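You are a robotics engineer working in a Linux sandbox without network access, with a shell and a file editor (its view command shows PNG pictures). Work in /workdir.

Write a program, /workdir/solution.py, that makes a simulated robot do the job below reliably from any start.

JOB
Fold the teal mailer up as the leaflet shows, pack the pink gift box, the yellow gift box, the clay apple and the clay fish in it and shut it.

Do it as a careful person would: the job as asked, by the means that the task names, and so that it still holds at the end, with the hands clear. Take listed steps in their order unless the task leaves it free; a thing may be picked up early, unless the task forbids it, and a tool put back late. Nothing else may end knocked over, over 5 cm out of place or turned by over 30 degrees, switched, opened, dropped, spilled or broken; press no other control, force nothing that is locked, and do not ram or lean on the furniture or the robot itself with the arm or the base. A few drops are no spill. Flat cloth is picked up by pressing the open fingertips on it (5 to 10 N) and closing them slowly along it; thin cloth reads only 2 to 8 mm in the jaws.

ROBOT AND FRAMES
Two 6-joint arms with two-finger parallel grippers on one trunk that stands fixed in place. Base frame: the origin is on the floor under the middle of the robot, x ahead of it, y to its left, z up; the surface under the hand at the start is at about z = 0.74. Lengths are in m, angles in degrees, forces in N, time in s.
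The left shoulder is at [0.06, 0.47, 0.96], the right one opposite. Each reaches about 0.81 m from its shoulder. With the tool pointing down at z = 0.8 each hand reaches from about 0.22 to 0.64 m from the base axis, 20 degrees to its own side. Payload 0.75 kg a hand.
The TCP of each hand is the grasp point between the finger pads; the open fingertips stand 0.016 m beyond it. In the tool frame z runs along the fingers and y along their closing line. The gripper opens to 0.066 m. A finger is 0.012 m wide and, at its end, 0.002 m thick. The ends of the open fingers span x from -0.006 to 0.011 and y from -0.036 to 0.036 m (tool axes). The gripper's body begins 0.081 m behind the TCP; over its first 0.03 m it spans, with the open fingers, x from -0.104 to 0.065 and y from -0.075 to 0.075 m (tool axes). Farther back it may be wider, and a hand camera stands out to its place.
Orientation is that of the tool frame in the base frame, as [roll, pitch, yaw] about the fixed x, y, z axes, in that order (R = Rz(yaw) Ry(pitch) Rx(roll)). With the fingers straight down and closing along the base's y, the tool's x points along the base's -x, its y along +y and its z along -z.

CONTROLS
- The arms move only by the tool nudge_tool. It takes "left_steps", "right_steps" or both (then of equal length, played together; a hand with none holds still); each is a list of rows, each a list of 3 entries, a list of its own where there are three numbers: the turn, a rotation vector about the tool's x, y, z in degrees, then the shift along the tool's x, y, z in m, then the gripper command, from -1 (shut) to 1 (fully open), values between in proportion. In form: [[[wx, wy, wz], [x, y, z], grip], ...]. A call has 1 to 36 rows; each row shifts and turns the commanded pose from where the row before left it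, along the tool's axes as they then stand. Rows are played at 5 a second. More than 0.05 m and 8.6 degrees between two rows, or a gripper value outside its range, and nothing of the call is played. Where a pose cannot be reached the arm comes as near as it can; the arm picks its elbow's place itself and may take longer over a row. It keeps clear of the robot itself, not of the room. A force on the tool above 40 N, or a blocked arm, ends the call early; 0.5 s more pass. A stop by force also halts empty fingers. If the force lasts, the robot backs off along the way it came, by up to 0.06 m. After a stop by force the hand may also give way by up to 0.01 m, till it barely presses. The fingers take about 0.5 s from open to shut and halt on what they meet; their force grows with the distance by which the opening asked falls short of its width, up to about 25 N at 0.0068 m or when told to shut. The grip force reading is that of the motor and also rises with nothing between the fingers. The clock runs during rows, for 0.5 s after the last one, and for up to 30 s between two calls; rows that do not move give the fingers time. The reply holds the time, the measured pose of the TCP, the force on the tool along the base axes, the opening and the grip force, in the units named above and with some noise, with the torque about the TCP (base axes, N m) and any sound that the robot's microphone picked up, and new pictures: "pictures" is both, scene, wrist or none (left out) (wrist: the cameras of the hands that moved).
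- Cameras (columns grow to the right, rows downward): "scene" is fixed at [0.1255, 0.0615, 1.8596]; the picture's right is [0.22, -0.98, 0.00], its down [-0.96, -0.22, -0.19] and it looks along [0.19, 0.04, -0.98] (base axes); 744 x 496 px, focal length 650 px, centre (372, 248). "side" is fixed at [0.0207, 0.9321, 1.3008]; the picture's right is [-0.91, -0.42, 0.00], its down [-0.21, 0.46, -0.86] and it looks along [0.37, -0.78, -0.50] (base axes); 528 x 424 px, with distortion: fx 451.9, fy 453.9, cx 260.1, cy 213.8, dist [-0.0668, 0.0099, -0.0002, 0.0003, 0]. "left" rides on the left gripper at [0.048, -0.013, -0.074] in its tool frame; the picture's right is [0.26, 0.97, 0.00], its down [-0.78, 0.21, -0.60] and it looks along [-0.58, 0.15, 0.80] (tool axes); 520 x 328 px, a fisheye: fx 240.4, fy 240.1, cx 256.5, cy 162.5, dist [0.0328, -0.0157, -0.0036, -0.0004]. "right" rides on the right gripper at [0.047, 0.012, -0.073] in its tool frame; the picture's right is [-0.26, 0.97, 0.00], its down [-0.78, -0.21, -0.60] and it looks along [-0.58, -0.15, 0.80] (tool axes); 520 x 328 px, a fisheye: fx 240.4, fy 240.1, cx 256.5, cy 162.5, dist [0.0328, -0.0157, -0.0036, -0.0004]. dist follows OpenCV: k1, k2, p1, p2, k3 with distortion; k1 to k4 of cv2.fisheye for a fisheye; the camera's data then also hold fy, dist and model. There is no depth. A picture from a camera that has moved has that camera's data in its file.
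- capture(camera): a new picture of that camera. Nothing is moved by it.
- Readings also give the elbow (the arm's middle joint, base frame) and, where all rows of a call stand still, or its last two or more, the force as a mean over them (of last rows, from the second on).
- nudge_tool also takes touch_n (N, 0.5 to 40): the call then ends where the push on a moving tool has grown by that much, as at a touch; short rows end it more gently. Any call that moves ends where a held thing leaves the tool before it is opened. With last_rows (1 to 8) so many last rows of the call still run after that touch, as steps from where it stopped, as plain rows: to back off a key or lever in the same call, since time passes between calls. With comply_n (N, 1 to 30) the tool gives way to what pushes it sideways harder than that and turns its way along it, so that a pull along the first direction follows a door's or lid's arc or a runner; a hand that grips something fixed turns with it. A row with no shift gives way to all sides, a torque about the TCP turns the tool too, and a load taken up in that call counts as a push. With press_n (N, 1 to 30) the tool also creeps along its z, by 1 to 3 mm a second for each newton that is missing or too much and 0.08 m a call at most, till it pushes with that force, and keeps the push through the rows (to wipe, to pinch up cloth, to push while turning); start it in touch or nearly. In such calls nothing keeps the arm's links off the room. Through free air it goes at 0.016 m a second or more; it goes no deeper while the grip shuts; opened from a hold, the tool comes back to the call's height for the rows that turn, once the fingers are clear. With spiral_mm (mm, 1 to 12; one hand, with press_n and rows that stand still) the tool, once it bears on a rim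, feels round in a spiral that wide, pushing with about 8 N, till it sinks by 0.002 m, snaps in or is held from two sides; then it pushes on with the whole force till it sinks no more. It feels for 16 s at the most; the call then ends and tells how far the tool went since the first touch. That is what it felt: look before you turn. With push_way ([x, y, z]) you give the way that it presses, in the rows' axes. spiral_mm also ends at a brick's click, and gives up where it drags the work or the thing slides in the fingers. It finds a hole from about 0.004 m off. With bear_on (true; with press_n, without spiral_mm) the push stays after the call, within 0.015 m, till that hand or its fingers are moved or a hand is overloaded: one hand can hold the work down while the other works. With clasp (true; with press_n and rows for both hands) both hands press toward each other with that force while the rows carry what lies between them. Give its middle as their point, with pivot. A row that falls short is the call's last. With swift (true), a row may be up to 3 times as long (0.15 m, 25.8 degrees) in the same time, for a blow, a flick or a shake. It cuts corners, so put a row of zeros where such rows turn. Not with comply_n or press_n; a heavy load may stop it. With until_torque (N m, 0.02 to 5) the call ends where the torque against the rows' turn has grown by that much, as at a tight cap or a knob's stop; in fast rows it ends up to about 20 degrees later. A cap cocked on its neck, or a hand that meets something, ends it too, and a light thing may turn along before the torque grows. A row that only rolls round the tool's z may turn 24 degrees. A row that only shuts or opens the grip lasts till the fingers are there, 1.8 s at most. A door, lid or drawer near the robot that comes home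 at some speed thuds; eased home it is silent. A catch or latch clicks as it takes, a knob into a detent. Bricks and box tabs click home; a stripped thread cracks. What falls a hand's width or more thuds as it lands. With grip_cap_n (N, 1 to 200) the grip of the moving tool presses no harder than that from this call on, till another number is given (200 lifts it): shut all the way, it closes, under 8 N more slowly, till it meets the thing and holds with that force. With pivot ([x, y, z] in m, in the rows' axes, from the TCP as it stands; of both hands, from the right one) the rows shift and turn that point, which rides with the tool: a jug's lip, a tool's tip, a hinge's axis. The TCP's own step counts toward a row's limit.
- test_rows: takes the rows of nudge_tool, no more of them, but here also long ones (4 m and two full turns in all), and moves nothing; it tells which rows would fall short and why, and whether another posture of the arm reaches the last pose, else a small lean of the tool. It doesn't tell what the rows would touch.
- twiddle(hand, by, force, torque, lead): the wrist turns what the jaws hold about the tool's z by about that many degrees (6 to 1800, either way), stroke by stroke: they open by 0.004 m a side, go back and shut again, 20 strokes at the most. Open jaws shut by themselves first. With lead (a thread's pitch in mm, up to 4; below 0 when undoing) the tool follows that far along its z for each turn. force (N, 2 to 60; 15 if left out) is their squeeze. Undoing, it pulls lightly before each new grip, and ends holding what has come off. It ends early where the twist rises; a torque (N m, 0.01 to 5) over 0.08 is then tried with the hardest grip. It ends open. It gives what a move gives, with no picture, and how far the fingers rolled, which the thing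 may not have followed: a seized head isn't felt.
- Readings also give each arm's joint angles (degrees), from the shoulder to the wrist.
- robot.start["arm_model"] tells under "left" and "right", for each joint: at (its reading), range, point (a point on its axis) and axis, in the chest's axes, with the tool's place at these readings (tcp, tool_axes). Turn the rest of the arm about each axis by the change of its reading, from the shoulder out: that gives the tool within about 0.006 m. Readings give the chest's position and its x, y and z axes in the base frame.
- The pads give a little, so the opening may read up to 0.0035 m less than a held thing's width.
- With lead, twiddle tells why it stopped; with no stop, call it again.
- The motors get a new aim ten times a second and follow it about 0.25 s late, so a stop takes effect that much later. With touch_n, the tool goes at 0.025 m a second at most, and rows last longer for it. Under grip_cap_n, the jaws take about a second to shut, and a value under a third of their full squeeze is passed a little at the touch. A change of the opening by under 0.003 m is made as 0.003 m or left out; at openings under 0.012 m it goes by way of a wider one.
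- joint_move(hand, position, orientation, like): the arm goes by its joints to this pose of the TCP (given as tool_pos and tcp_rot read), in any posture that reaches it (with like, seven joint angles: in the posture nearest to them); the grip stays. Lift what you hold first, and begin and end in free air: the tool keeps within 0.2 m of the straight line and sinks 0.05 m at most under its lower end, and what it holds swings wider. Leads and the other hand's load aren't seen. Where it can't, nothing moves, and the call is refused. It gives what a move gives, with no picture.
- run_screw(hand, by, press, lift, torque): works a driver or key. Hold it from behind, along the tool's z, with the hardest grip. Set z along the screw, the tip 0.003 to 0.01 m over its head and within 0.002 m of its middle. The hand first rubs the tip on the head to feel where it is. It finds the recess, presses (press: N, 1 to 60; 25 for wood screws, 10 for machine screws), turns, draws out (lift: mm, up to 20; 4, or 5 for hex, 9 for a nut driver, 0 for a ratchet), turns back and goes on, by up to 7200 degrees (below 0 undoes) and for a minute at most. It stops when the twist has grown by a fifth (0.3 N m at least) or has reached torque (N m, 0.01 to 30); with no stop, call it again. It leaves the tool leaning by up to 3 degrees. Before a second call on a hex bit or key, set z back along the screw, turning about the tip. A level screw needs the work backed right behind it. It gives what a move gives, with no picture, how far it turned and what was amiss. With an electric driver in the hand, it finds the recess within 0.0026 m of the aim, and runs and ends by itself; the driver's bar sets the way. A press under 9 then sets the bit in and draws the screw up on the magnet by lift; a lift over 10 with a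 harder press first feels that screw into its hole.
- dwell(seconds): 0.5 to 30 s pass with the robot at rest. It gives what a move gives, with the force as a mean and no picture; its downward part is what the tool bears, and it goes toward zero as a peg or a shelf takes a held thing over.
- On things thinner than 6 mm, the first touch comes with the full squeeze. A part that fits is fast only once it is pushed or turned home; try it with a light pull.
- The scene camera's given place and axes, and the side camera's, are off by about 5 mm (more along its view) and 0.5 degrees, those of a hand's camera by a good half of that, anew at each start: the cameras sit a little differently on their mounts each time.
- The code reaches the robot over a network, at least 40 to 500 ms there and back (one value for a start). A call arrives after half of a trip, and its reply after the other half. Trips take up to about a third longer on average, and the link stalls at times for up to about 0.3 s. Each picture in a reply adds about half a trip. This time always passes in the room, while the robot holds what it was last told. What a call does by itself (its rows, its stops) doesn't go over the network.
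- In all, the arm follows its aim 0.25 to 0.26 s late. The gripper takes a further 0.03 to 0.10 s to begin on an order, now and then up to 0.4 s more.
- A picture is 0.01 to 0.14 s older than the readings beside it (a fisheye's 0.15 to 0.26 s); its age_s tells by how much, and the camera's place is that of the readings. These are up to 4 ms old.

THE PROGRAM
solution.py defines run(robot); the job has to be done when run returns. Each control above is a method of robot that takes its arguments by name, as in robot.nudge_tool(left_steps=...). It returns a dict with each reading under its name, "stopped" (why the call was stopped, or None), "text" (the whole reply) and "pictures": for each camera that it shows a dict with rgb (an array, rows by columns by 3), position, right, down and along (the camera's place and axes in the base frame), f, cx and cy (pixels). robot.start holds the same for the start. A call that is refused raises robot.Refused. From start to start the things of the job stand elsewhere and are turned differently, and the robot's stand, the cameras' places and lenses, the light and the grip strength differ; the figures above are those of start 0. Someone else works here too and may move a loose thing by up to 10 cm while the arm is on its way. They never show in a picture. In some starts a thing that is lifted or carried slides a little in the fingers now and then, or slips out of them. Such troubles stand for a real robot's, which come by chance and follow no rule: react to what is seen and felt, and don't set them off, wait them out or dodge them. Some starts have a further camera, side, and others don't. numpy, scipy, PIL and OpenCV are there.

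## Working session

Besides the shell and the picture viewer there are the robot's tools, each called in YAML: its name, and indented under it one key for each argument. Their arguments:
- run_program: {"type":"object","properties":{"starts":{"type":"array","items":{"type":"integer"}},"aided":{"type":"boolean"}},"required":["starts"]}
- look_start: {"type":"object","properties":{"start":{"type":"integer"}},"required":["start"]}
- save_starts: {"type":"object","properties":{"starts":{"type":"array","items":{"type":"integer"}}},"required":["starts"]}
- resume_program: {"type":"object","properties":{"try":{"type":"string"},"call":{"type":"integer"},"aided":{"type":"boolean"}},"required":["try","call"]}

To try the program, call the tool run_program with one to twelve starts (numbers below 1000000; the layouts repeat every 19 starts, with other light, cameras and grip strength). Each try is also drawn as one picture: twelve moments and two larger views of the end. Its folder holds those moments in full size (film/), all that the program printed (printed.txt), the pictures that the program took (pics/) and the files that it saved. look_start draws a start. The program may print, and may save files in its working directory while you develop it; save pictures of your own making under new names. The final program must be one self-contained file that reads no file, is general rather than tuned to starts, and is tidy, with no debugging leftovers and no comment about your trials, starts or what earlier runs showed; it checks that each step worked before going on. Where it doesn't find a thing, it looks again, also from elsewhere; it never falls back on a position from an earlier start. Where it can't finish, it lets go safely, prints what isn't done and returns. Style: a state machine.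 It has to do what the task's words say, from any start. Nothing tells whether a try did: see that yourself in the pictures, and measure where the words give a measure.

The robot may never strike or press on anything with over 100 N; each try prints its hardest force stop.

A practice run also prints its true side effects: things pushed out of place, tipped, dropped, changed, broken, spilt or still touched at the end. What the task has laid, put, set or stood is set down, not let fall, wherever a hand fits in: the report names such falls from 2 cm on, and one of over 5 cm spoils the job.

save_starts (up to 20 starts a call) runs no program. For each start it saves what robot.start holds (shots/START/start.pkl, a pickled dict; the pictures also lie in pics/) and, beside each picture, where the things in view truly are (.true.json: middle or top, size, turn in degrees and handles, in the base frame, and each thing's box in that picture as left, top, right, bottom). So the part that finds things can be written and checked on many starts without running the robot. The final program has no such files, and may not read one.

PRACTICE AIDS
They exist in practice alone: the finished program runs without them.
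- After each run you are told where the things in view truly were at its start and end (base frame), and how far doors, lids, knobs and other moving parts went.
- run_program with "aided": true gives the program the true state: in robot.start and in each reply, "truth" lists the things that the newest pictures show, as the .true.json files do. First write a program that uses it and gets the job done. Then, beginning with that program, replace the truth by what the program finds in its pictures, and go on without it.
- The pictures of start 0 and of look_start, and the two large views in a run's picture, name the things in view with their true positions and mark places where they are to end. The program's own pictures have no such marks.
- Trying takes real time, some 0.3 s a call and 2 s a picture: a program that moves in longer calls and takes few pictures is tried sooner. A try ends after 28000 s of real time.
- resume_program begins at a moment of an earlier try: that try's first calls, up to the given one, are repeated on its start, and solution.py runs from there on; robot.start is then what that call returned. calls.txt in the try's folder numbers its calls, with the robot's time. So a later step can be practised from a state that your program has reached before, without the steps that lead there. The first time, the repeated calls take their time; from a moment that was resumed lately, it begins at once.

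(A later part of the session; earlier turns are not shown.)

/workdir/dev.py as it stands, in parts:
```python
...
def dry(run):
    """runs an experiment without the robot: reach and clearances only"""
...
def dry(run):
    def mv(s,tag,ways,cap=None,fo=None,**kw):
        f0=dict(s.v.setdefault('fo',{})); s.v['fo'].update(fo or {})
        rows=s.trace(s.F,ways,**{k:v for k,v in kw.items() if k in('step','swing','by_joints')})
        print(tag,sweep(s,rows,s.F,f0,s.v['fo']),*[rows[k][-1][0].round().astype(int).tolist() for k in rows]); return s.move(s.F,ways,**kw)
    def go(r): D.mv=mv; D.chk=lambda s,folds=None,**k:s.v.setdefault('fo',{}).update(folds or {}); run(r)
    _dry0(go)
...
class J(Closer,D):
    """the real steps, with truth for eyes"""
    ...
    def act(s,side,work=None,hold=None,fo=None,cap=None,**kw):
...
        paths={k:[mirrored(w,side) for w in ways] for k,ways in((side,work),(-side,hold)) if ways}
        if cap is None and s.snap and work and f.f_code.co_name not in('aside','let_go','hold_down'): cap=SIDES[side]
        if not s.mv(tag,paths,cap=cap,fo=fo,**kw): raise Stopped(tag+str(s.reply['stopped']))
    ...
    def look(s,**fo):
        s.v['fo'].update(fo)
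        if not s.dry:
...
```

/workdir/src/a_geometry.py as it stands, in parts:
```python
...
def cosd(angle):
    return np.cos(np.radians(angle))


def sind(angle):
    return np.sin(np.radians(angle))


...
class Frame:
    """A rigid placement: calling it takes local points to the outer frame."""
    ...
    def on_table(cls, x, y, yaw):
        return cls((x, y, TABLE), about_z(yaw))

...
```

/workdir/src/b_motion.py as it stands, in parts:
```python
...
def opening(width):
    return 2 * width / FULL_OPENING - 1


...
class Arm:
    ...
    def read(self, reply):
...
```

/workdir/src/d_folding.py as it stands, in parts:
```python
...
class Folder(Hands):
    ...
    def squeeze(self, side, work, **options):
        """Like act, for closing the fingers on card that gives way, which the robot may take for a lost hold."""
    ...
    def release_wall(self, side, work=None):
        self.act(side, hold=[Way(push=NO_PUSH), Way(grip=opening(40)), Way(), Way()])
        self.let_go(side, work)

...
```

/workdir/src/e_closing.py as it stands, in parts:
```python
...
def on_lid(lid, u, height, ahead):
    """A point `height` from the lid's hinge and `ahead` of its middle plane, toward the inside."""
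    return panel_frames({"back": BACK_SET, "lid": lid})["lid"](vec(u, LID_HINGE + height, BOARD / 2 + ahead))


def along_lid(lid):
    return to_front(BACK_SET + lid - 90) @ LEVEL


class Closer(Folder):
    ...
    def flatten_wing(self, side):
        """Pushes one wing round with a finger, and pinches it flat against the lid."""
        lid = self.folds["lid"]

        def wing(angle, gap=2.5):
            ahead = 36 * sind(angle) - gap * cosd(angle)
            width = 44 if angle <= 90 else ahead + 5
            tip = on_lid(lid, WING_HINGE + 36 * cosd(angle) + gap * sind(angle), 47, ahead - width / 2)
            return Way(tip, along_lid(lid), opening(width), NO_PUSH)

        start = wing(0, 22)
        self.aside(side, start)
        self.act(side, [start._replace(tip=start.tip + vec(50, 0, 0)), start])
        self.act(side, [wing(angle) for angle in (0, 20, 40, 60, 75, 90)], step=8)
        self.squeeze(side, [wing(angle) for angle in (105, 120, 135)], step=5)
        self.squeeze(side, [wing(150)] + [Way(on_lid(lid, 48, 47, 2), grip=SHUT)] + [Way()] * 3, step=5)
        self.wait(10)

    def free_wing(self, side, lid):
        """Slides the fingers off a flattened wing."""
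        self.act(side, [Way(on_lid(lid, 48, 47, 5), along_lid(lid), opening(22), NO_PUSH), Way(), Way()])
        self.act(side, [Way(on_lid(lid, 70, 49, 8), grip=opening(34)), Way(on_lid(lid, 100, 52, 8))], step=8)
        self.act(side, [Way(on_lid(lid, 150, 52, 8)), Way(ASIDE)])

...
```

```bash
cd /workdir && ./lg "" 220 | sed -E 's/ ([lr](be|fe|i|o|t))=[0-9]+//g'
```

```text
/workdir/runs/059_start14
243 aside:95 L[-238,-19,132] e[2,1,2] F[1,2,-1] w60  
244 hold_wall:117 L[-47,-66,101] e[-1,-1,1] F[-5,-4,-1] w60  
245 hold_wall:118 L[-45,-59,11] e[1,0,2] F[-1,0,0] w60  
246 hold_wall:119 L[-46,-59,10] e[0,0,1] F[1,1,0] w2  
247 hold_wall:120 L[-46,-59,10] e[0,0,1] F[-1,-3,19] w2  
249 aside:95 R[237,-20,131] e[-3,0,1] F[-1,0,-1] w59  
250 bend_tuck:32 R[41,87,201] e[-1,-2,-2] F[2,-3,0] w59 | M[381,-5,742] y-94 t0 K=89 F=90 L=-8 rw=5  
252 bend_tuck:33 R[41,87,202] e[-1,-2,-1] F[0,-2,0] w2 | M[381,-5,742] y-94 t0 K=89 F=90 L=-11 rw=5  
254 bend_tuck:34 R[39,49,171] e[-3,-4,1] F[3,-3,-1] w2 | M[382,-4,741] y-93 t0 K=89 F=90 L=-8 rw=-19 T=104  
257 bend_tuck:36 R[39,55,192] e[-3,-4,0] F[-2,0,0] w2 | M[382,-4,742] y-93 t0 K=89 F=90 L=-8 rw=-8 T=60  
259 bend_tuck:37 R[41,58,192] e[-1,-2,0] F[0,1,0] w24 | M[382,-4,742] y-93 t0 K=89 F=90 L=-8 rw=-8 T=60  
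261 bend_tuck:38 R[236,-20,134] e[-4,0,4] F[-1,0,-1] w24 | M[382,-4,742] y-93 t0 K=89 F=90 L=-8  
263 aside:95 R[238,-21,132] e[-2,-1,2] F[0,0,0] w43  
264 flatten_w:52 R[114,108,96] e[-4,-5,-2] F[2,-4,0] w43 | M[382,-4,742] y-93 t0 K=89 F=90 L=-8 rw=-8  
266 flatten_w:53 R[94,68,110] e[10,12,0] F[4,2,-2] w43 | M[380,-1,744] y-94 t2 K=91 F=91 L=2 rw=23  
268 flatten_w:54 R[67,71,109] e[9,12,0] F[4,0,1] w32 | M[382,1,744] y-92 t2 K=91 F=91 L=8 rw=26  
270 flatten_w:55 R[51,71,106] e[3,3,-2] F[0,2,-1] w0 | M[382,1,742] y-92 t0 K=91 F=91 L=5 rw=16  
273 free_wing:60 R[52,71,107] e[4,6,-1] F[1,2,-1] w21 | M[380,0,744] y-93 t2 K=91 F=91 L=9 rw=21  
275 free_wing:61 R[98,62,114] e[-2,-1,1] F[0,-1,0] w34 | M[379,-2,742] y-95 t1 K=91 F=91 L=5 rw=17  
277 free_wing:62 R[237,-21,134] e[-3,-1,4] F[1,0,1] w34 | M[379,-2,742] y-95 t0 K=91 F=91  
279 release_w:123 L[-47,-60,5] e[-1,-1,-4] F[0,1,-2] w40  
280 let_go:111 L[-238,-19,133] e[2,1,3] F[1,0,0] w40  
281 look M[384, -4, 741] y-95 t0 lw=1 rw=11
282 aside:95 R[239,-19,132] e[-1,1,2] F[-2,3,0] w58  
283 hold_wall:117 R[47,-66,99] e[1,-1,-1] F[-2,0,-1] w58  
284 hold_wall:118 R[46,-62,10] e[0,-3,1] F[2,-1,0] w58  
285 hold_wall:119 R[46,-62,10] e[0,-3,1] F[0,0,0] w2  
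286 hold_wall:120 R[46,-61,10] e[0,-2,1] F[0,-1,18] w2  
287 aside:95 L[-238,-20,131] e[2,0,1] F[0,-2,-1] w43  
288 flatten_w:52 L[-113,112,98] e[5,-1,0] F[-1,-8,1] w43 | M[384,1,742] y-94 t0 K=91 F=90 lw=1  
290 flatten_w:53 L[-93,67,110] e[-9,11,0] F[-3,2,-1] w43 | M[384,0,745] y-94 t3 F=91 lw=22  
292 flatten_w:54 L[-68,70,109] e[-10,11,0] F[-4,-1,0] w32 | M[384,0,744] y-94 t3 F=91 lw=24 L=10  
294 flatten_w:55 L[-51,71,106] e[-3,3,-1] F[-2,-5,0] w0 | M[384,0,743] y-94 t2 F=91 lw=13 L=4  
297 release_w:123 R[47,-61,9] e[1,-2,0] F[1,0,-2] w40  
298 let_go:111 R[237,-19,131] e[-3,1,1] F[-3,4,0] w40  
299 tip_lid:66 L[-48,23,82] e[0,-3,-10] F[1,-1,1] w0 | M[345,-16,741] y-75 t0 K=91 F=91 lw=10 L=2 rw=11 T=54  
302 tip_lid:69 L[-47,35,96] e[1,-3,-6] F[-1,-3,0] w0 | M[344,-17,741] y-75 t0 K=91 lw=10 L=2 rw=11 T=54  
304 free_wing:60 L[-47,35,99] e[1,1,-1] F[0,0,-1] w22 | M[344,-17,741] y-75 t0 K=91 lw=10 L=2 rw=11 T=54  
306 free_wing:61 L[-97,29,104] e[3,-1,1] F[1,3,-4] w34 | M[344,-17,741] y-75 t0 K=91 lw=10 L=2 rw=11 T=54  
308 free_wing:62 L[-238,-18,131] e[2,2,1] F[0,5,-4] w34 | M[344,-17,741] y-75 t0 lw=10 rw=11  
310 look M[344, -17, 741] y-75 t0 lw=10 rw=11
```

```bash
cd /workdir
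python3 - <<'E'
p='/workdir/src/e_closing.py'; s=open(p).read()
a=s.index("        def wing(angle, gap=2.5):"); b=s.index("        start = wing(0, 22)")
s=s[:a]+'''        def wing(angle, gap=2.5, force=4):
            give = np.interp(angle, (0, 15, 45, 90, 135, 150), (0, 13, 15, 11, 5, 3))
            ahead = 35 * sind(angle) - gap * cosd(angle) + give
            width = max(44 * (angle <= 90), ahead + 6)
            tip = on_lid(lid, WING_HINGE + 35 * cosd(angle) + gap * sind(angle), 45, ahead - width / 2)
            return Way(tip, along_lid(lid), opening(width), -force * vec(sind(angle), cosd(angle), 0))

'''+s[b:]
s=s.replace("start = wing(0, 22)","start = wing(0, 26, 0)")
s=s.replace("""        self.act(side, [wing(angle) for angle in (0, 20, 40, 60, 75, 90)], step=8)
        self.squeeze(side, [wing(angle) for angle in (105, 120, 135)], step=5)
        self.squeeze(side, [wing(150)] + [Way(on_lid(lid, 48, 47, 2), grip=SHUT)] + [Way()] * 3, step=5)""","""        self.act(side, [wing(0, force=0), wing(15), wing(30), wing(45)], step=6)
        self.act(side, [wing(angle) for angle in (60, 75, 90)], step=6)
        self.squeeze(side, [wing(angle) for angle in (105, 120, 135)], step=5)
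        self.squeeze(side, [wing(150, force=0), Way(on_lid(lid, 48, 47, 2), grip=SHUT)] + [Way()] * 3, step=5)""")
open(p,'w').write(s)
E
cat > solution.py <<'E'
import sys; sys.path.insert(0,'/workdir')
from dev import *
def run(robot):
    d=J(robot,14,('059',261)); d.snap=True; self=d; fo=d.v['fo']; d.F=Frame.on_table(382,-4,-93.3)
    fo.update(lid=-8,tuck=60)
    d.flatten_wing(1); fo['right wing']=170
    d.free_wing(1,fo['lid']); d.release_wall(1); d.look(**{'right wing':100})
if __name__=='__main__': dry(run)
E
./dr 220
```

```text
flatten_w:54 R.fin-1/rw:-4@4 [13] [22, 39, 109, 100, 65, 44]
flatten_w:56 R.fish/rw:6@6 R.root+1/rw:6@5 [7] [28, 41, 102, 104, 61, 47]
flatten_w:57 R.fin+1/rw:-4@6 R.fin+1/L:-4@5 R.root+1/rw:-2@6 R.root-1/rw:3@4 R.rail/rw:3@7 R.fish/rw:4@2 [8] [28, 43, 98, 103, 60, 50]
free_wing:62 R.fin-1/rw:-4@0 R.fin+1/L:-4@0 [4] [28, 43, 99, 103, 60, 49]
```

resume_program:
  try: "059_start14"
  call: 261
  aided: true

```text
start 14: the program ran to its end; ended at 682 s after 21 calls; force stops 0; side effects: none; picture: runs/060_start14/film.png
truly, at the start (base frame, m): teal mailer middle [0.339, 0.064, 0.741], turned -83.0 degrees; pink gift box middle [0.525, -0.199, 0.749], turned 72.0 degrees; teal mailer inside top [0.343, 0.064, 0.743], turned -83.0 degrees; yellow gift box middle [0.371, -0.387, 0.749], turned -4.0 degrees; clay apple middle [0.308, 0.327, 0.749], turned -77.0 degrees; clay fish middle [0.536, 0.374, 0.75], turned 1.0 degrees; teal mailer left back ear middle [0.413, 0.189, 0.741], turned to 0.0 degrees (shut 90.0, open 0.0); teal mailer left inner wall middle [0.318, 0.251, 0.741], turned to 0.0 degrees (shut 90.0, open 0.0); teal mailer left wall top middle [0.321, 0.219, 0.741], turned to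 0.0 degrees (shut 90.0, open 0.0); teal mailer left outer wall middle [0.325, 0.186, 0.741], turned to -0.0 degrees (shut 90.0, open 0.0); teal mailer left lid wing middle [0.503, 0.187, 0.741], turned to 0.0 degrees (shut 90.0, open 0.0); teal mailer right front ear middle [0.266, -0.062, 0.741], turned to -0.0 degrees (shut 90.0, open 0.0); teal mailer right outer wall middle [0.353, -0.059, 0.741], turned to -0.0 degrees (shut 90.0, open 0.0); teal mailer right wall top middle [0.357, -0.091, 0.741], turned to 0.0 degrees (shut 90.0, open 0.0); teal mailer back wall middle [0.427, 0.074, 0.741], turned to -0.0 degrees (shut 90.0, open 0.0); teal mailer right inner wall middle [0.36, -0.123, 0.741], turned to 0.0 degrees (shut 90.0, open 0.0)
truly, at the end (base frame, m): teal mailer middle [0.384, -0.002, 0.741], turned -92.0 degrees; pink gift box middle [0.525, -0.199, 0.749], turned 72.0 degrees; teal mailer inside top [0.388, -0.002, 0.743], turned -92.0 degrees; yellow gift box middle [0.371, -0.387, 0.749], turned -4.0 degrees; clay apple middle [0.308, 0.327, 0.749], turned -77.0 degrees; clay fish middle [0.536, 0.374, 0.75], turned 1.0 degrees; teal mailer left lid wing middle [0.456, 0.1, 0.858], turned to 1.0 degrees (shut 90.0, open 0.0); teal mailer left wall top middle [0.387, 0.088, 0.801], turned to 89.9 degrees (shut 90.0, open 0.0); teal mailer right wall top middle [0.382, -0.092, 0.8], turned to 93.6 degrees (shut 90.0, open 0.0); teal mailer right lid wing middle [0.431, -0.08, 0.862], turned to 103.3 degrees (shut 90.0, open 0.0); teal mailer right outer wall middle [0.382, -0.096, 0.771], turned to 89.5 degrees (shut 90.0, open 0.0); teal mailer left outer wall middle [0.387, 0.091, 0.771], turned to 89.5 degrees (shut 90.0, open 0.0); teal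 mailer left front ear middle [0.354, 0.089, 0.77], turned to 89.5 degrees (shut 90.0, open 0.0); teal mailer right inner wall middle [0.382, -0.088, 0.771], turned to 85.7 degrees (shut 90.0, open 0.0); teal mailer left inner wall middle [0.387, 0.084, 0.772], turned to 89.4 degrees (shut 90.0, open 0.0); teal mailer tuck flap middle [0.443, -0.004, 0.93], turned to 59.9 degrees (shut 90.0, open 0.0)
truly, parts that move: teal mailer left back ear turns from 90 (shut) to 0 (open) degrees: 0 at the start, 0 to 89.5 on the way, 89.5 at the end; teal mailer left inner wall turns from 90 (shut) to 0 (open) degrees: 0 at the start, 0 to 89.4 on the way, 89.4 at the end; teal mailer left wall top turns from 90 (shut) to 0 (open) degrees: 0 at the start, 0 to 90 on the way, 89.9 at the end; teal mailer left outer wall turns from 90 (shut) to 0 (open) degrees: -0 at the start, -0 to 89.5 on the way, 89.5 at the end; teal mailer left lid wing turns from 90 (shut) to 0 (open) degrees: 0 at the start, 0 to 1.1 on the way, 1 at the end; teal mailer right front ear turns from 90 (shut) to 0 (open) degrees: -0 at the start, -0 to -0 on the way, -0 at the end; teal mailer right outer wall turns from 90 (shut) to 0 (open) degrees: -0 at the start, -0 to 89.6 on the way, 89.5 at the end; teal mailer right wall top turns from 90 (shut) to 0 (open) degrees: 0 at the start, 0 to 93.6 on the way, 93.6 at the end
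```

```bash
cd /workdir && ./lg "" 220 | sed -E 's/ ([lr](be|fe|i|o|t))=[0-9]+//g'
```

```text
/workdir/runs/060_start14
262 aside:95 R[238,-20,132] e[-2,0,2] F[1,1,-1] w43  
263 flatten_w:53 R[114,112,94] e[-3,-4,-3] F[0,0,-2] w43 | M[382,-4,742] y-93 t0 K=89 F=90 L=-8 rw=-8 T=60  
265 flatten_w:54 R[106,52,107] e[-2,-1,-1] F[4,2,-1] w43 | M[382,-4,747] y-93 t5 K=91 F=91 rw=42 T=60  
267 flatten_w:55 R[84,50,106] e[-1,1,-2] F[2,3,-3] w51 | M[382,-4,745] y-93 t3 K=91 F=91 L=-3 rw=103 T=60  
269 flatten_w:56 R[60,60,108] e[1,4,1] F[1,0,-1] w38 | M[382,-4,742] y-93 t0 K=90 F=90 L=-10 rw=139  
271 flatten_w:57 R[51,67,105] e[3,0,-2] F[5,-1,0] w6 | M[384,-2,742] y-92 t0 K=89 F=90 L=-9 rw=172  
274 free_wing:62 R[47,64,106] e[-1,-1,-2] F[0,3,-3] w23 | M[384,-2,742] y-91 t0 K=89 F=90 L=-9 rw=157  
276 free_wing:63 R[97,59,113] e[-3,-3,-1] F[0,0,-1] w34 | M[384,-2,742] y-91 t0 K=89 F=90 L=-9 rw=103 T=60  
278 free_wing:64 R[237,-21,134] e[-3,-1,4] F[0,-2,2] w34 | M[384,-2,742] y-92 t0 K=89 F=90 lw=1 L=-9  
280 release_w:123 L[-45,-59,10] e[0,1,1] F[-4,-3,0] w40  
281 let_go:111 L[-240,-19,132] e[0,1,2] F[2,4,1] w40  
282 look M[384, -2, 741] y-92 t0 lw=1 L=-9 rw=103 T=60
```

```bash
cd /workdir && ls -la && cat solution.py && cat dev.py
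```

```text
total 124
drwxr-xr-x  9 agent agent  4096 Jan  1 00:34 .
drwxr-xr-x 22 root  root   4096 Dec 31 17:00 ..
drwxr-xr-x  2 agent agent  4096 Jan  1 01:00 __pycache__
-rw-r--r--  1 agent agent   993 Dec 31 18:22 an1.py
-rw-r--r--  1 agent agent  1494 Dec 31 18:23 an2.py
-rw-r--r--  1 agent agent  1396 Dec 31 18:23 an3.py
-rw-r--r--  1 agent agent  2464 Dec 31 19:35 an4.py
-rw-r--r--  1 agent agent 11516 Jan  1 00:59 dev.py
-rw-r--r--  1 agent agent  3937 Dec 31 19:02 dev2.py
-rwxr-xr-x  1 agent agent   176 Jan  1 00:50 dr
-rw-r--r--  1 agent agent  2040 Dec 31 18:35 hand.py
-rw-r--r--  1 agent agent  1277 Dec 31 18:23 kin.py
-rwxr-xr-x  1 agent agent   124 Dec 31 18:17 lg
-rw-r--r--  1 agent agent  6172 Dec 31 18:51 lib.py
-rw-r--r--  1 agent agent  2962 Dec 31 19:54 opt.py
drwxr-xr-x  2 agent agent  4096 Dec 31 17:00 pics
-rwxr-xr-x  1 agent agent   284 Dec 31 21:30 pl
-rwxr-xr-x  1 agent agent   202 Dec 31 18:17 pv
drwxr-xr-x 62 agent agent  4096 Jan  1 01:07 runs
-rw-r--r--  1 agent agent   736 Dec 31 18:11 sheet.py
drwxr-xr-x 21 agent agent  4096 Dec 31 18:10 shots
-rw-r--r--  1 agent agent   361 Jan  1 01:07 solution.py
drwxr-xr-x  2 agent agent  4096 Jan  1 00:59 src
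drwxr-xr-x  3 agent agent  4096 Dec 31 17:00 start0
drwxr-xr-x  2 agent agent  4096 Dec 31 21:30 view
-rw-r--r--  1 agent agent  2870 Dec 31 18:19 vis.py
import sys; sys.path.insert(0,'/workdir')
from dev import *
def run(robot):
    d=J(robot,14,('059',261)); d.snap=True; self=d; fo=d.v['fo']; d.F=Frame.on_table(382,-4,-93.3)
    fo.update(lid=-8,tuck=60)
    d.flatten_wing(1); fo['right wing']=170
    d.free_wing(1,fo['lid']); d.release_wall(1); d.look(**{'right wing':100})
if __name__=='__main__': dry(run)
"""dev harness: loads src/*.py into one namespace, logs, keeps state for resume, reads truth"""
import glob,pickle,json,os,copy,sys
for _f in sorted(glob.glob('/workdir/src/*.py')): exec(compile(open(_f).read(),_f,'exec'))
A=np.array
CAL={5:{1:[.7,.42,-.12,-1.87,-.49,4.99],-1:[-2.34,-.83,.86,6.52,.29,5.32]},14:{1:[.07,.43,-.49,-1.85,2.13,-1.78],-1:[.76,-.36,.29,-.91,-1.2,-.97]}}
def pname(n):
    n=n.replace('teal mailer ','')
    for a,b in((' wall top',' top'),(' wall',''),('lid wing','wing'),(' flap','')): n=n.replace(a,b)
    return n
def ab(k): return {'base':'B','front':'F','back':'K','lid':'L','tuck':'T'}.get(k) or ''.join(w[0] for w in k.split())
class Spy:
    """wraps the robot: counts calls, keeps the truth"""
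    def __init__(s,robot,n=0,T=None):
        s.r=robot; s.n=n; s.T=T or {}; s.start=robot.start; s.Refused=getattr(robot,'Refused',Exception); s.see(robot.start)
    def see(s,r):
        if r.get('truth'): s.fresh=set()
        for t in r.get('truth',[]): k=pname(t['name']); s.T[k]=t; s.fresh.add(k)
    fresh=set()
    def __getattr__(s,k):
        f=getattr(s.r,k)
        def g(**a):
            r=f(**a); s.n+=1; s.see(r); return r
        return g
    def folds(s): return {k:t['now'] for k,t in s.T.items() if 'now' in t}
    def frame(s):
        m=s.T['teal mailer']; return Frame.on_table(m['centre'][0]*1e3,m['centre'][1]*1e3,m['yaw'])
def hand_parts(w):
    box=lambda x,y,z:A([[a,b,c] for a in x for b in y for c in z],float); P={}
    for s in(1,-1):
        y=w/2
        P['fin%+d'%s]=np.vstack([box((-3.5,8.5),(s*y,s*(y+2)),(16,)),box((-23,28),(s*y,s*(y+25)),(-50,-60))])
        P['root%+d'%s]=box((-18,20),(s*(y+2),s*(y+22)),(-60,-81))
    P['rail']=box((-32,22),(-75,75),(-81,-90)); P['rail2']=box((-32,-10),(-75,75),(-90,-111)); P['body']=box((-30,25),(-25,25),(-90,-135))
    P['d405']=box((-21,21),(-21,21),(-23,0))@about_y(25).T+[-82.5,0,-104]; P['mount']=box((-70,-30),(-15,15),(-110,-130))
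    P['fish']=box((36,65),(-25,25),(-68,-95)); P['wrist']=box((-28,28),(-32,32),(-135,-215))
    return {k:p-TIP for k,p in P.items()}
from scipy.spatial import ConvexHull
def _grid(P,ds=3.):
    o=P.outline; lo,hi=o.min(0),o.max(0); g=np.stack(np.meshgrid(np.arange(lo[0],hi[0],ds*2),np.arange(lo[1],hi[1],ds*2)),-1).reshape(-1,2)
    g=g[[cv2.pointPolygonTest(o[:,:2].astype(np.float32),tuple(map(float,p)),False)>=0 for p in g]]
    e=np.vstack([a+(b-a)*np.linspace(0,1,int(np.linalg.norm(b-a)/ds)+2)[:,None] for a,b in zip(o,np.roll(o,1,0))])
    return np.vstack([np.c_[g,np.full(len(g),1.5)],e])
GRID={k:_grid(P) for k,P in PANELS.items()}
_H={}
def hulls(w):
    w=round(w)
    if w not in _H:
        o={}
        for k,p in hand_parts(w).items():
            h=ConvexHull(p); E={tuple(sorted((s[i],s[j]))) for s in h.simplices for i,j in((0,1),(1,2),(0,2))}
            o[k]=(h.equations,np.vstack([p[a]+(p[b]-p[a])*np.linspace(0,1,9)[:,None] for a,b in E]))
        _H[w]=o
    return _H[w]
def clear(pose,w,folds,other=None,lim=8,table=True):
    """clearances under lim of a hand (tip frame in the mailer frame) to panels, table, other hand"""
    F=panel_frames(folds); out={}
    for k,(eq,pts) in hulls(w).items():
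        if table: out[k,'table']=pose(pts)[:,2].min()
        for n in PANELS: out[k,ab(n)]=(pose.local(F[n](GRID[n]))@eq[:,:3].T+eq[:,3]).max(1).min()-1.5
        if other:
            for n,(_,p2) in hulls(other[1]).items(): out[k,'O'+n]=(pose.local(other[0](p2))@eq[:,:3].T+eq[:,3]).max(1).min()
    return ' '.join('%s/%s:%.0f'%(a,b,d) for (a,b),d in sorted(out.items(),key=lambda x:x[1]) if d<lim)
class D(Hands):
    clicks=0
    def __init__(s,robot,start,resume=None):
        st=pickle.load(open('/workdir/shots/%d/start.pkl'%(start%19),'rb')); s.hist={}; s.v={}
        s.f=open('log.txt','w',buffering=1)
        if resume:
            H=pickle.load(open(glob.glob('/workdir/runs/%s*/hist.pkl'%resume[0])[0],'rb')); d=H[resume[1]]
            s.hist={k:v for k,v in H.items() if k<=resume[1]}; s.robot=Spy(robot,resume[1],dict(d['T'])); s.arms={}; s.v=dict(d['v'])
            for k,a in d['arms'].items():
                s.arms[k]=Arm.__new__(Arm); s.arms[k].__dict__.update({n:(Frame(*v) if isinstance(v,tuple) else v) for n,v in a.items()})
        else:
            super().__init__(Spy(robot))
            for k,a in s.arms.items(): a.offsets=A(CAL[start][k]); a.resume()
        s.F=s.robot.frame()
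    def log(s,*a): print(*a,file=s.f)
    def save(s):
        s.hist[s.robot.n]=dict(T=dict(s.robot.T),v=copy.deepcopy(s.v),arms={k:{n:((v.origin,v.axes) if isinstance(v,Frame) else v) for n,v in a.__dict__.items()} for k,a in s.arms.items()})
        pickle.dump(s.hist,open('hist.pkl','wb'))
    def angles(s):
        m=s.robot.T['teal mailer']; T=s.robot.T
        return 'M%s y%d t%d '%(np.round(A(m['centre'])*1e3).astype(int).tolist(),m['yaw'],m['tilt'])+' '.join('%s=%.0f'%(ab(k),t['now']) for k,t in sorted(T.items()) if k in s.robot.fresh and abs(t.get('now',0))>0.7)
    def mv(s,tag,ways,cap=None,**kw):
        ok=s.move(s.F,ways,**kw)
        for a in s.arms.values(): a.torque=A(s.reply[a.name+'_wrist_torque'])
        s.save(); o='%d %s'%(s.robot.n,tag)
        for k in ways:
            a=s.arms[k]; p=s.F.local(a.pose.origin)
            o+=' %s%s e%s F%s w%.0f'%('R' if k>0 else 'L',p.round().astype(int).tolist(),(p-s.F.local(a.goal.origin)).round().astype(int).tolist(),(a.force@s.F.axes).round().astype(int).tolist(),a.width)
        ex=[l for l in s.reply['text'].split('\n') if not l.startswith(('time','left_','right_','chest','stops so')) and 'joints allow' not in l]
        if cap: s.cap(*cap.split()); o+=' | '+s.angles()
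        s.log(o.replace(', ',','),ex or '','' if ok else 'STOPPED')
        return ok
    def cap(s,*cams):
        fr=set()
        for c in cams: s.robot.capture(camera=c); fr|=s.robot.fresh; s.save()
        s.robot.fresh=fr
    def hold(s,t): s.wait(t); s.save()
    def fold(s,k): return s.robot.T[k]['now']
def trailing(axes,toward,width=66):
    y=axes[:,1]; return y*np.sign(y@heading(toward))*width/2
V=vec; Z=V(0,0,0)
def _chk(s,folds=None,lim=5):
    if folds: s.v.setdefault('fo',{}).update(folds)
    fo=dict(s.v.get('fo',{})); I=s.F.inverse(); W={k:(a.grip+1)*33 for k,a in s.arms.items()}; P={k:I@a.goal for k,a in s.arms.items()}
    s.log('      R:',clear(P[1],W[1],fo,(P[-1],W[-1]),lim=lim),' L:',clear(P[-1],W[-1],fo,lim=lim),' q',*[s.arms[k].aim.round().astype(int).tolist() for k in(1,-1)])
D.chk=_chk
class DryBot:
    def __init__(s): s.start=pickle.load(open('/workdir/shots/14/start.pkl','rb'))
    def __getattr__(s,k): return lambda **a:{}
def dry(run):
    """runs an experiment without the robot: reach and clearances only"""
    os.makedirs('/tmp/dry',exist_ok=True); os.chdir('/tmp/dry')
    def play(s,c,**k):
        for a in s.arms.values(): a.joints=a.aim-a.offsets
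        s.reply={'text':''}; return True
    D.play=play; D.wait=lambda s,t:None; D.dry=True; D.log=lambda s,*a:print(*a)
    D.mv=lambda s,tag,ways,cap=None,**kw:(print(tag),s.move(s.F,ways,**kw))[1]
    run(DryBot())
D.dry=False
def _re(s,*cams):
    if not s.dry:
        if cams: s.cap(*cams)
        s.F=s.robot.frame()
D.re=_re

# ---- path-wide clearance check (dry runs)
G4={k:_grid(P,4.) for k,P in PANELS.items()}; _E={}
def eqs(w):
    w=round(w)
    if w not in _E:
        H=hulls(w); E=[np.unique(e.round(4),axis=0) for e,_ in H.values()]
        _E[w]=(list(H),np.vstack(E),np.cumsum([0]+[len(e) for e in E[:-1]]),[p for _,p in H.values()])
    return _E[w]
def gaps(pose,w,P):
    """(parts x) least distance and index of the nearest point"""
    names,E,idx,_=eqs(w); L=pose.local(P); m=np.flatnonzero((np.abs(L[:,0]+20)<125)&(np.abs(L[:,1])<110)&(L[:,2]<35))
    if not len(m): return np.full(len(names),35.),np.zeros(len(names),int)
    d=np.maximum.reduceat(L[m]@E[:,:3].T+E[:,3],idx,axis=1); return np.minimum(d.min(0),35),m[d.argmin(0)]
def sweep(s,rows,M,fo0,fo1,lim=7,flim=0):
    n=len(next(iter(rows.values()))); worst={}; I=M.inverse()
    def note(k,d,i):
        if d<worst.get(k,(1e9,))[0]: worst[k]=(d,i)
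    for i in range(n):
        t=i/max(n-1,1); F=panel_frames({k:fo0.get(k,0)+(fo1.get(k,0)-fo0.get(k,0))*t for k in {*fo0,*fo1}})
        P=np.vstack([F[k](G4[k]) for k in PANELS]); who=np.concatenate([[ab(k)]*len(G4[k]) for k in PANELS])
        st={k:(rows[k][i] if k in rows else (a.aim,a.grip)) for k,a in s.arms.items()}
        pose={k:I@s.arms[k].tip_at(st[k][0]) for k in st}; W={k:(st[k][1]+1)*33 for k in st}
        for k in st:
            h='R' if k>0 else 'L'; names,_,_,pts=eqs(W[k]); d,j=gaps(pose[k],W[k],P)
            for nm,x,y,p in zip(names,d,j,pts):
                note((h,nm,who[y]),x-1.5,i); w=M(pose[k](p))
                if not nm.startswith('fin'): note((h,nm,'table'),w[:,2].min()-TABLE,i)
                note((h,nm,'stand'),np.maximum(w[:,0]-180,w[:,2]-833).min()-8,i)
            pt=I(s.arms[k].chain(st[k][0])[1]); seg=pt[2]+(pt[3]-pt[2])*np.linspace(0,1,12)[:,None]
            note((h,'forearm','card'),np.linalg.norm(P[::5,None]-seg,axis=2).min()-45,i)
            m=np.ptp(s.arms[k].range,axis=1)/2-np.abs(st[k][0]-s.arms[k].range.mean(1)); note((h,'joint',str(m.argmin())),m.min()-1,i)
        d,_=gaps(pose[1],W[1],pose[-1](np.vstack(eqs(W[-1])[3])))
        for nm,x in zip(eqs(W[1])[0],d): note(('R',nm,'hand'),x-3,i)
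    return ' '.join('%s.%s/%s:%.0f@%d'%(*k,d,i) for k,(d,i) in sorted(worst.items(),key=lambda x:x[1][0]) if d<(flim if k[1].startswith('fin') and k[2] not in('hand','stand') else lim))+' [%d]'%n
_dry0=dry
def dry(run):
    def mv(s,tag,ways,cap=None,fo=None,**kw):
        f0=dict(s.v.setdefault('fo',{})); s.v['fo'].update(fo or {})
        rows=s.trace(s.F,ways,**{k:v for k,v in kw.items() if k in('step','swing','by_joints')})
        print(tag,sweep(s,rows,s.F,f0,s.v['fo']),*[rows[k][-1][0].round().astype(int).tolist() for k in rows]); return s.move(s.F,ways,**kw)
    def go(r): D.mv=mv; D.chk=lambda s,folds=None,**k:s.v.setdefault('fo',{}).update(folds or {}); run(r)
    _dry0(go)
_mv0=D.mv
def _mv(s,tag,ways,fo=None,**kw):
    s.v.setdefault('fo',{}).update(fo or {}); return _mv0(s,tag,ways,**kw)
D.mv=_mv
def MR(s,R): return np.diag([s,1,1])@R@np.diag([1,s,1])
def _press(s,side,force):
    a=s.arms[side]; a.aim=a.joints+a.offsets
    return s.mv('press',{side:[Way(push=(s.F.axes.T@a.push+force)/2),Way(push=force),Way()]})
D.press=_press


class J(Closer,D):
    """the real steps, with truth for eyes"""
    snap=None
    def __init__(s,robot,start,resume=None):
        D.__init__(s,robot,start,resume); s.v.setdefault('fo',{})
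    mailer=property(lambda s:s.F,lambda s,f:setattr(s,'F',f))
    def act(s,side,work=None,hold=None,fo=None,cap=None,**kw):
        f=sys._getframe(1); f=f.f_back if f.f_code.co_name=='squeeze' else f; tag='%s:%d'%(f.f_code.co_name[:9],f.f_lineno)
        paths={k:[mirrored(w,side) for w in ways] for k,ways in((side,work),(-side,hold)) if ways}
        if cap is None and s.snap and work and f.f_code.co_name not in('aside','let_go','hold_down'): cap=SIDES[side]
        if not s.mv(tag,paths,cap=cap,fo=fo,**kw): raise Stopped(tag+str(s.reply['stopped']))
    def wait(s,t):
        if not s.dry: Hands.wait(s,t); s.save()
    folds=property(lambda s:{'tuck':0,**s.v['fo']})
    def look(s,**fo):
        s.v['fo'].update(fo)
        if not s.dry:
            s.cap('scene'); s.F=s.robot.frame(); s.v['fo'].update({k:v for k,v in s.robot.folds().items() if k in s.robot.fresh}); s.log(s.robot.n,'look',s.angles())
```

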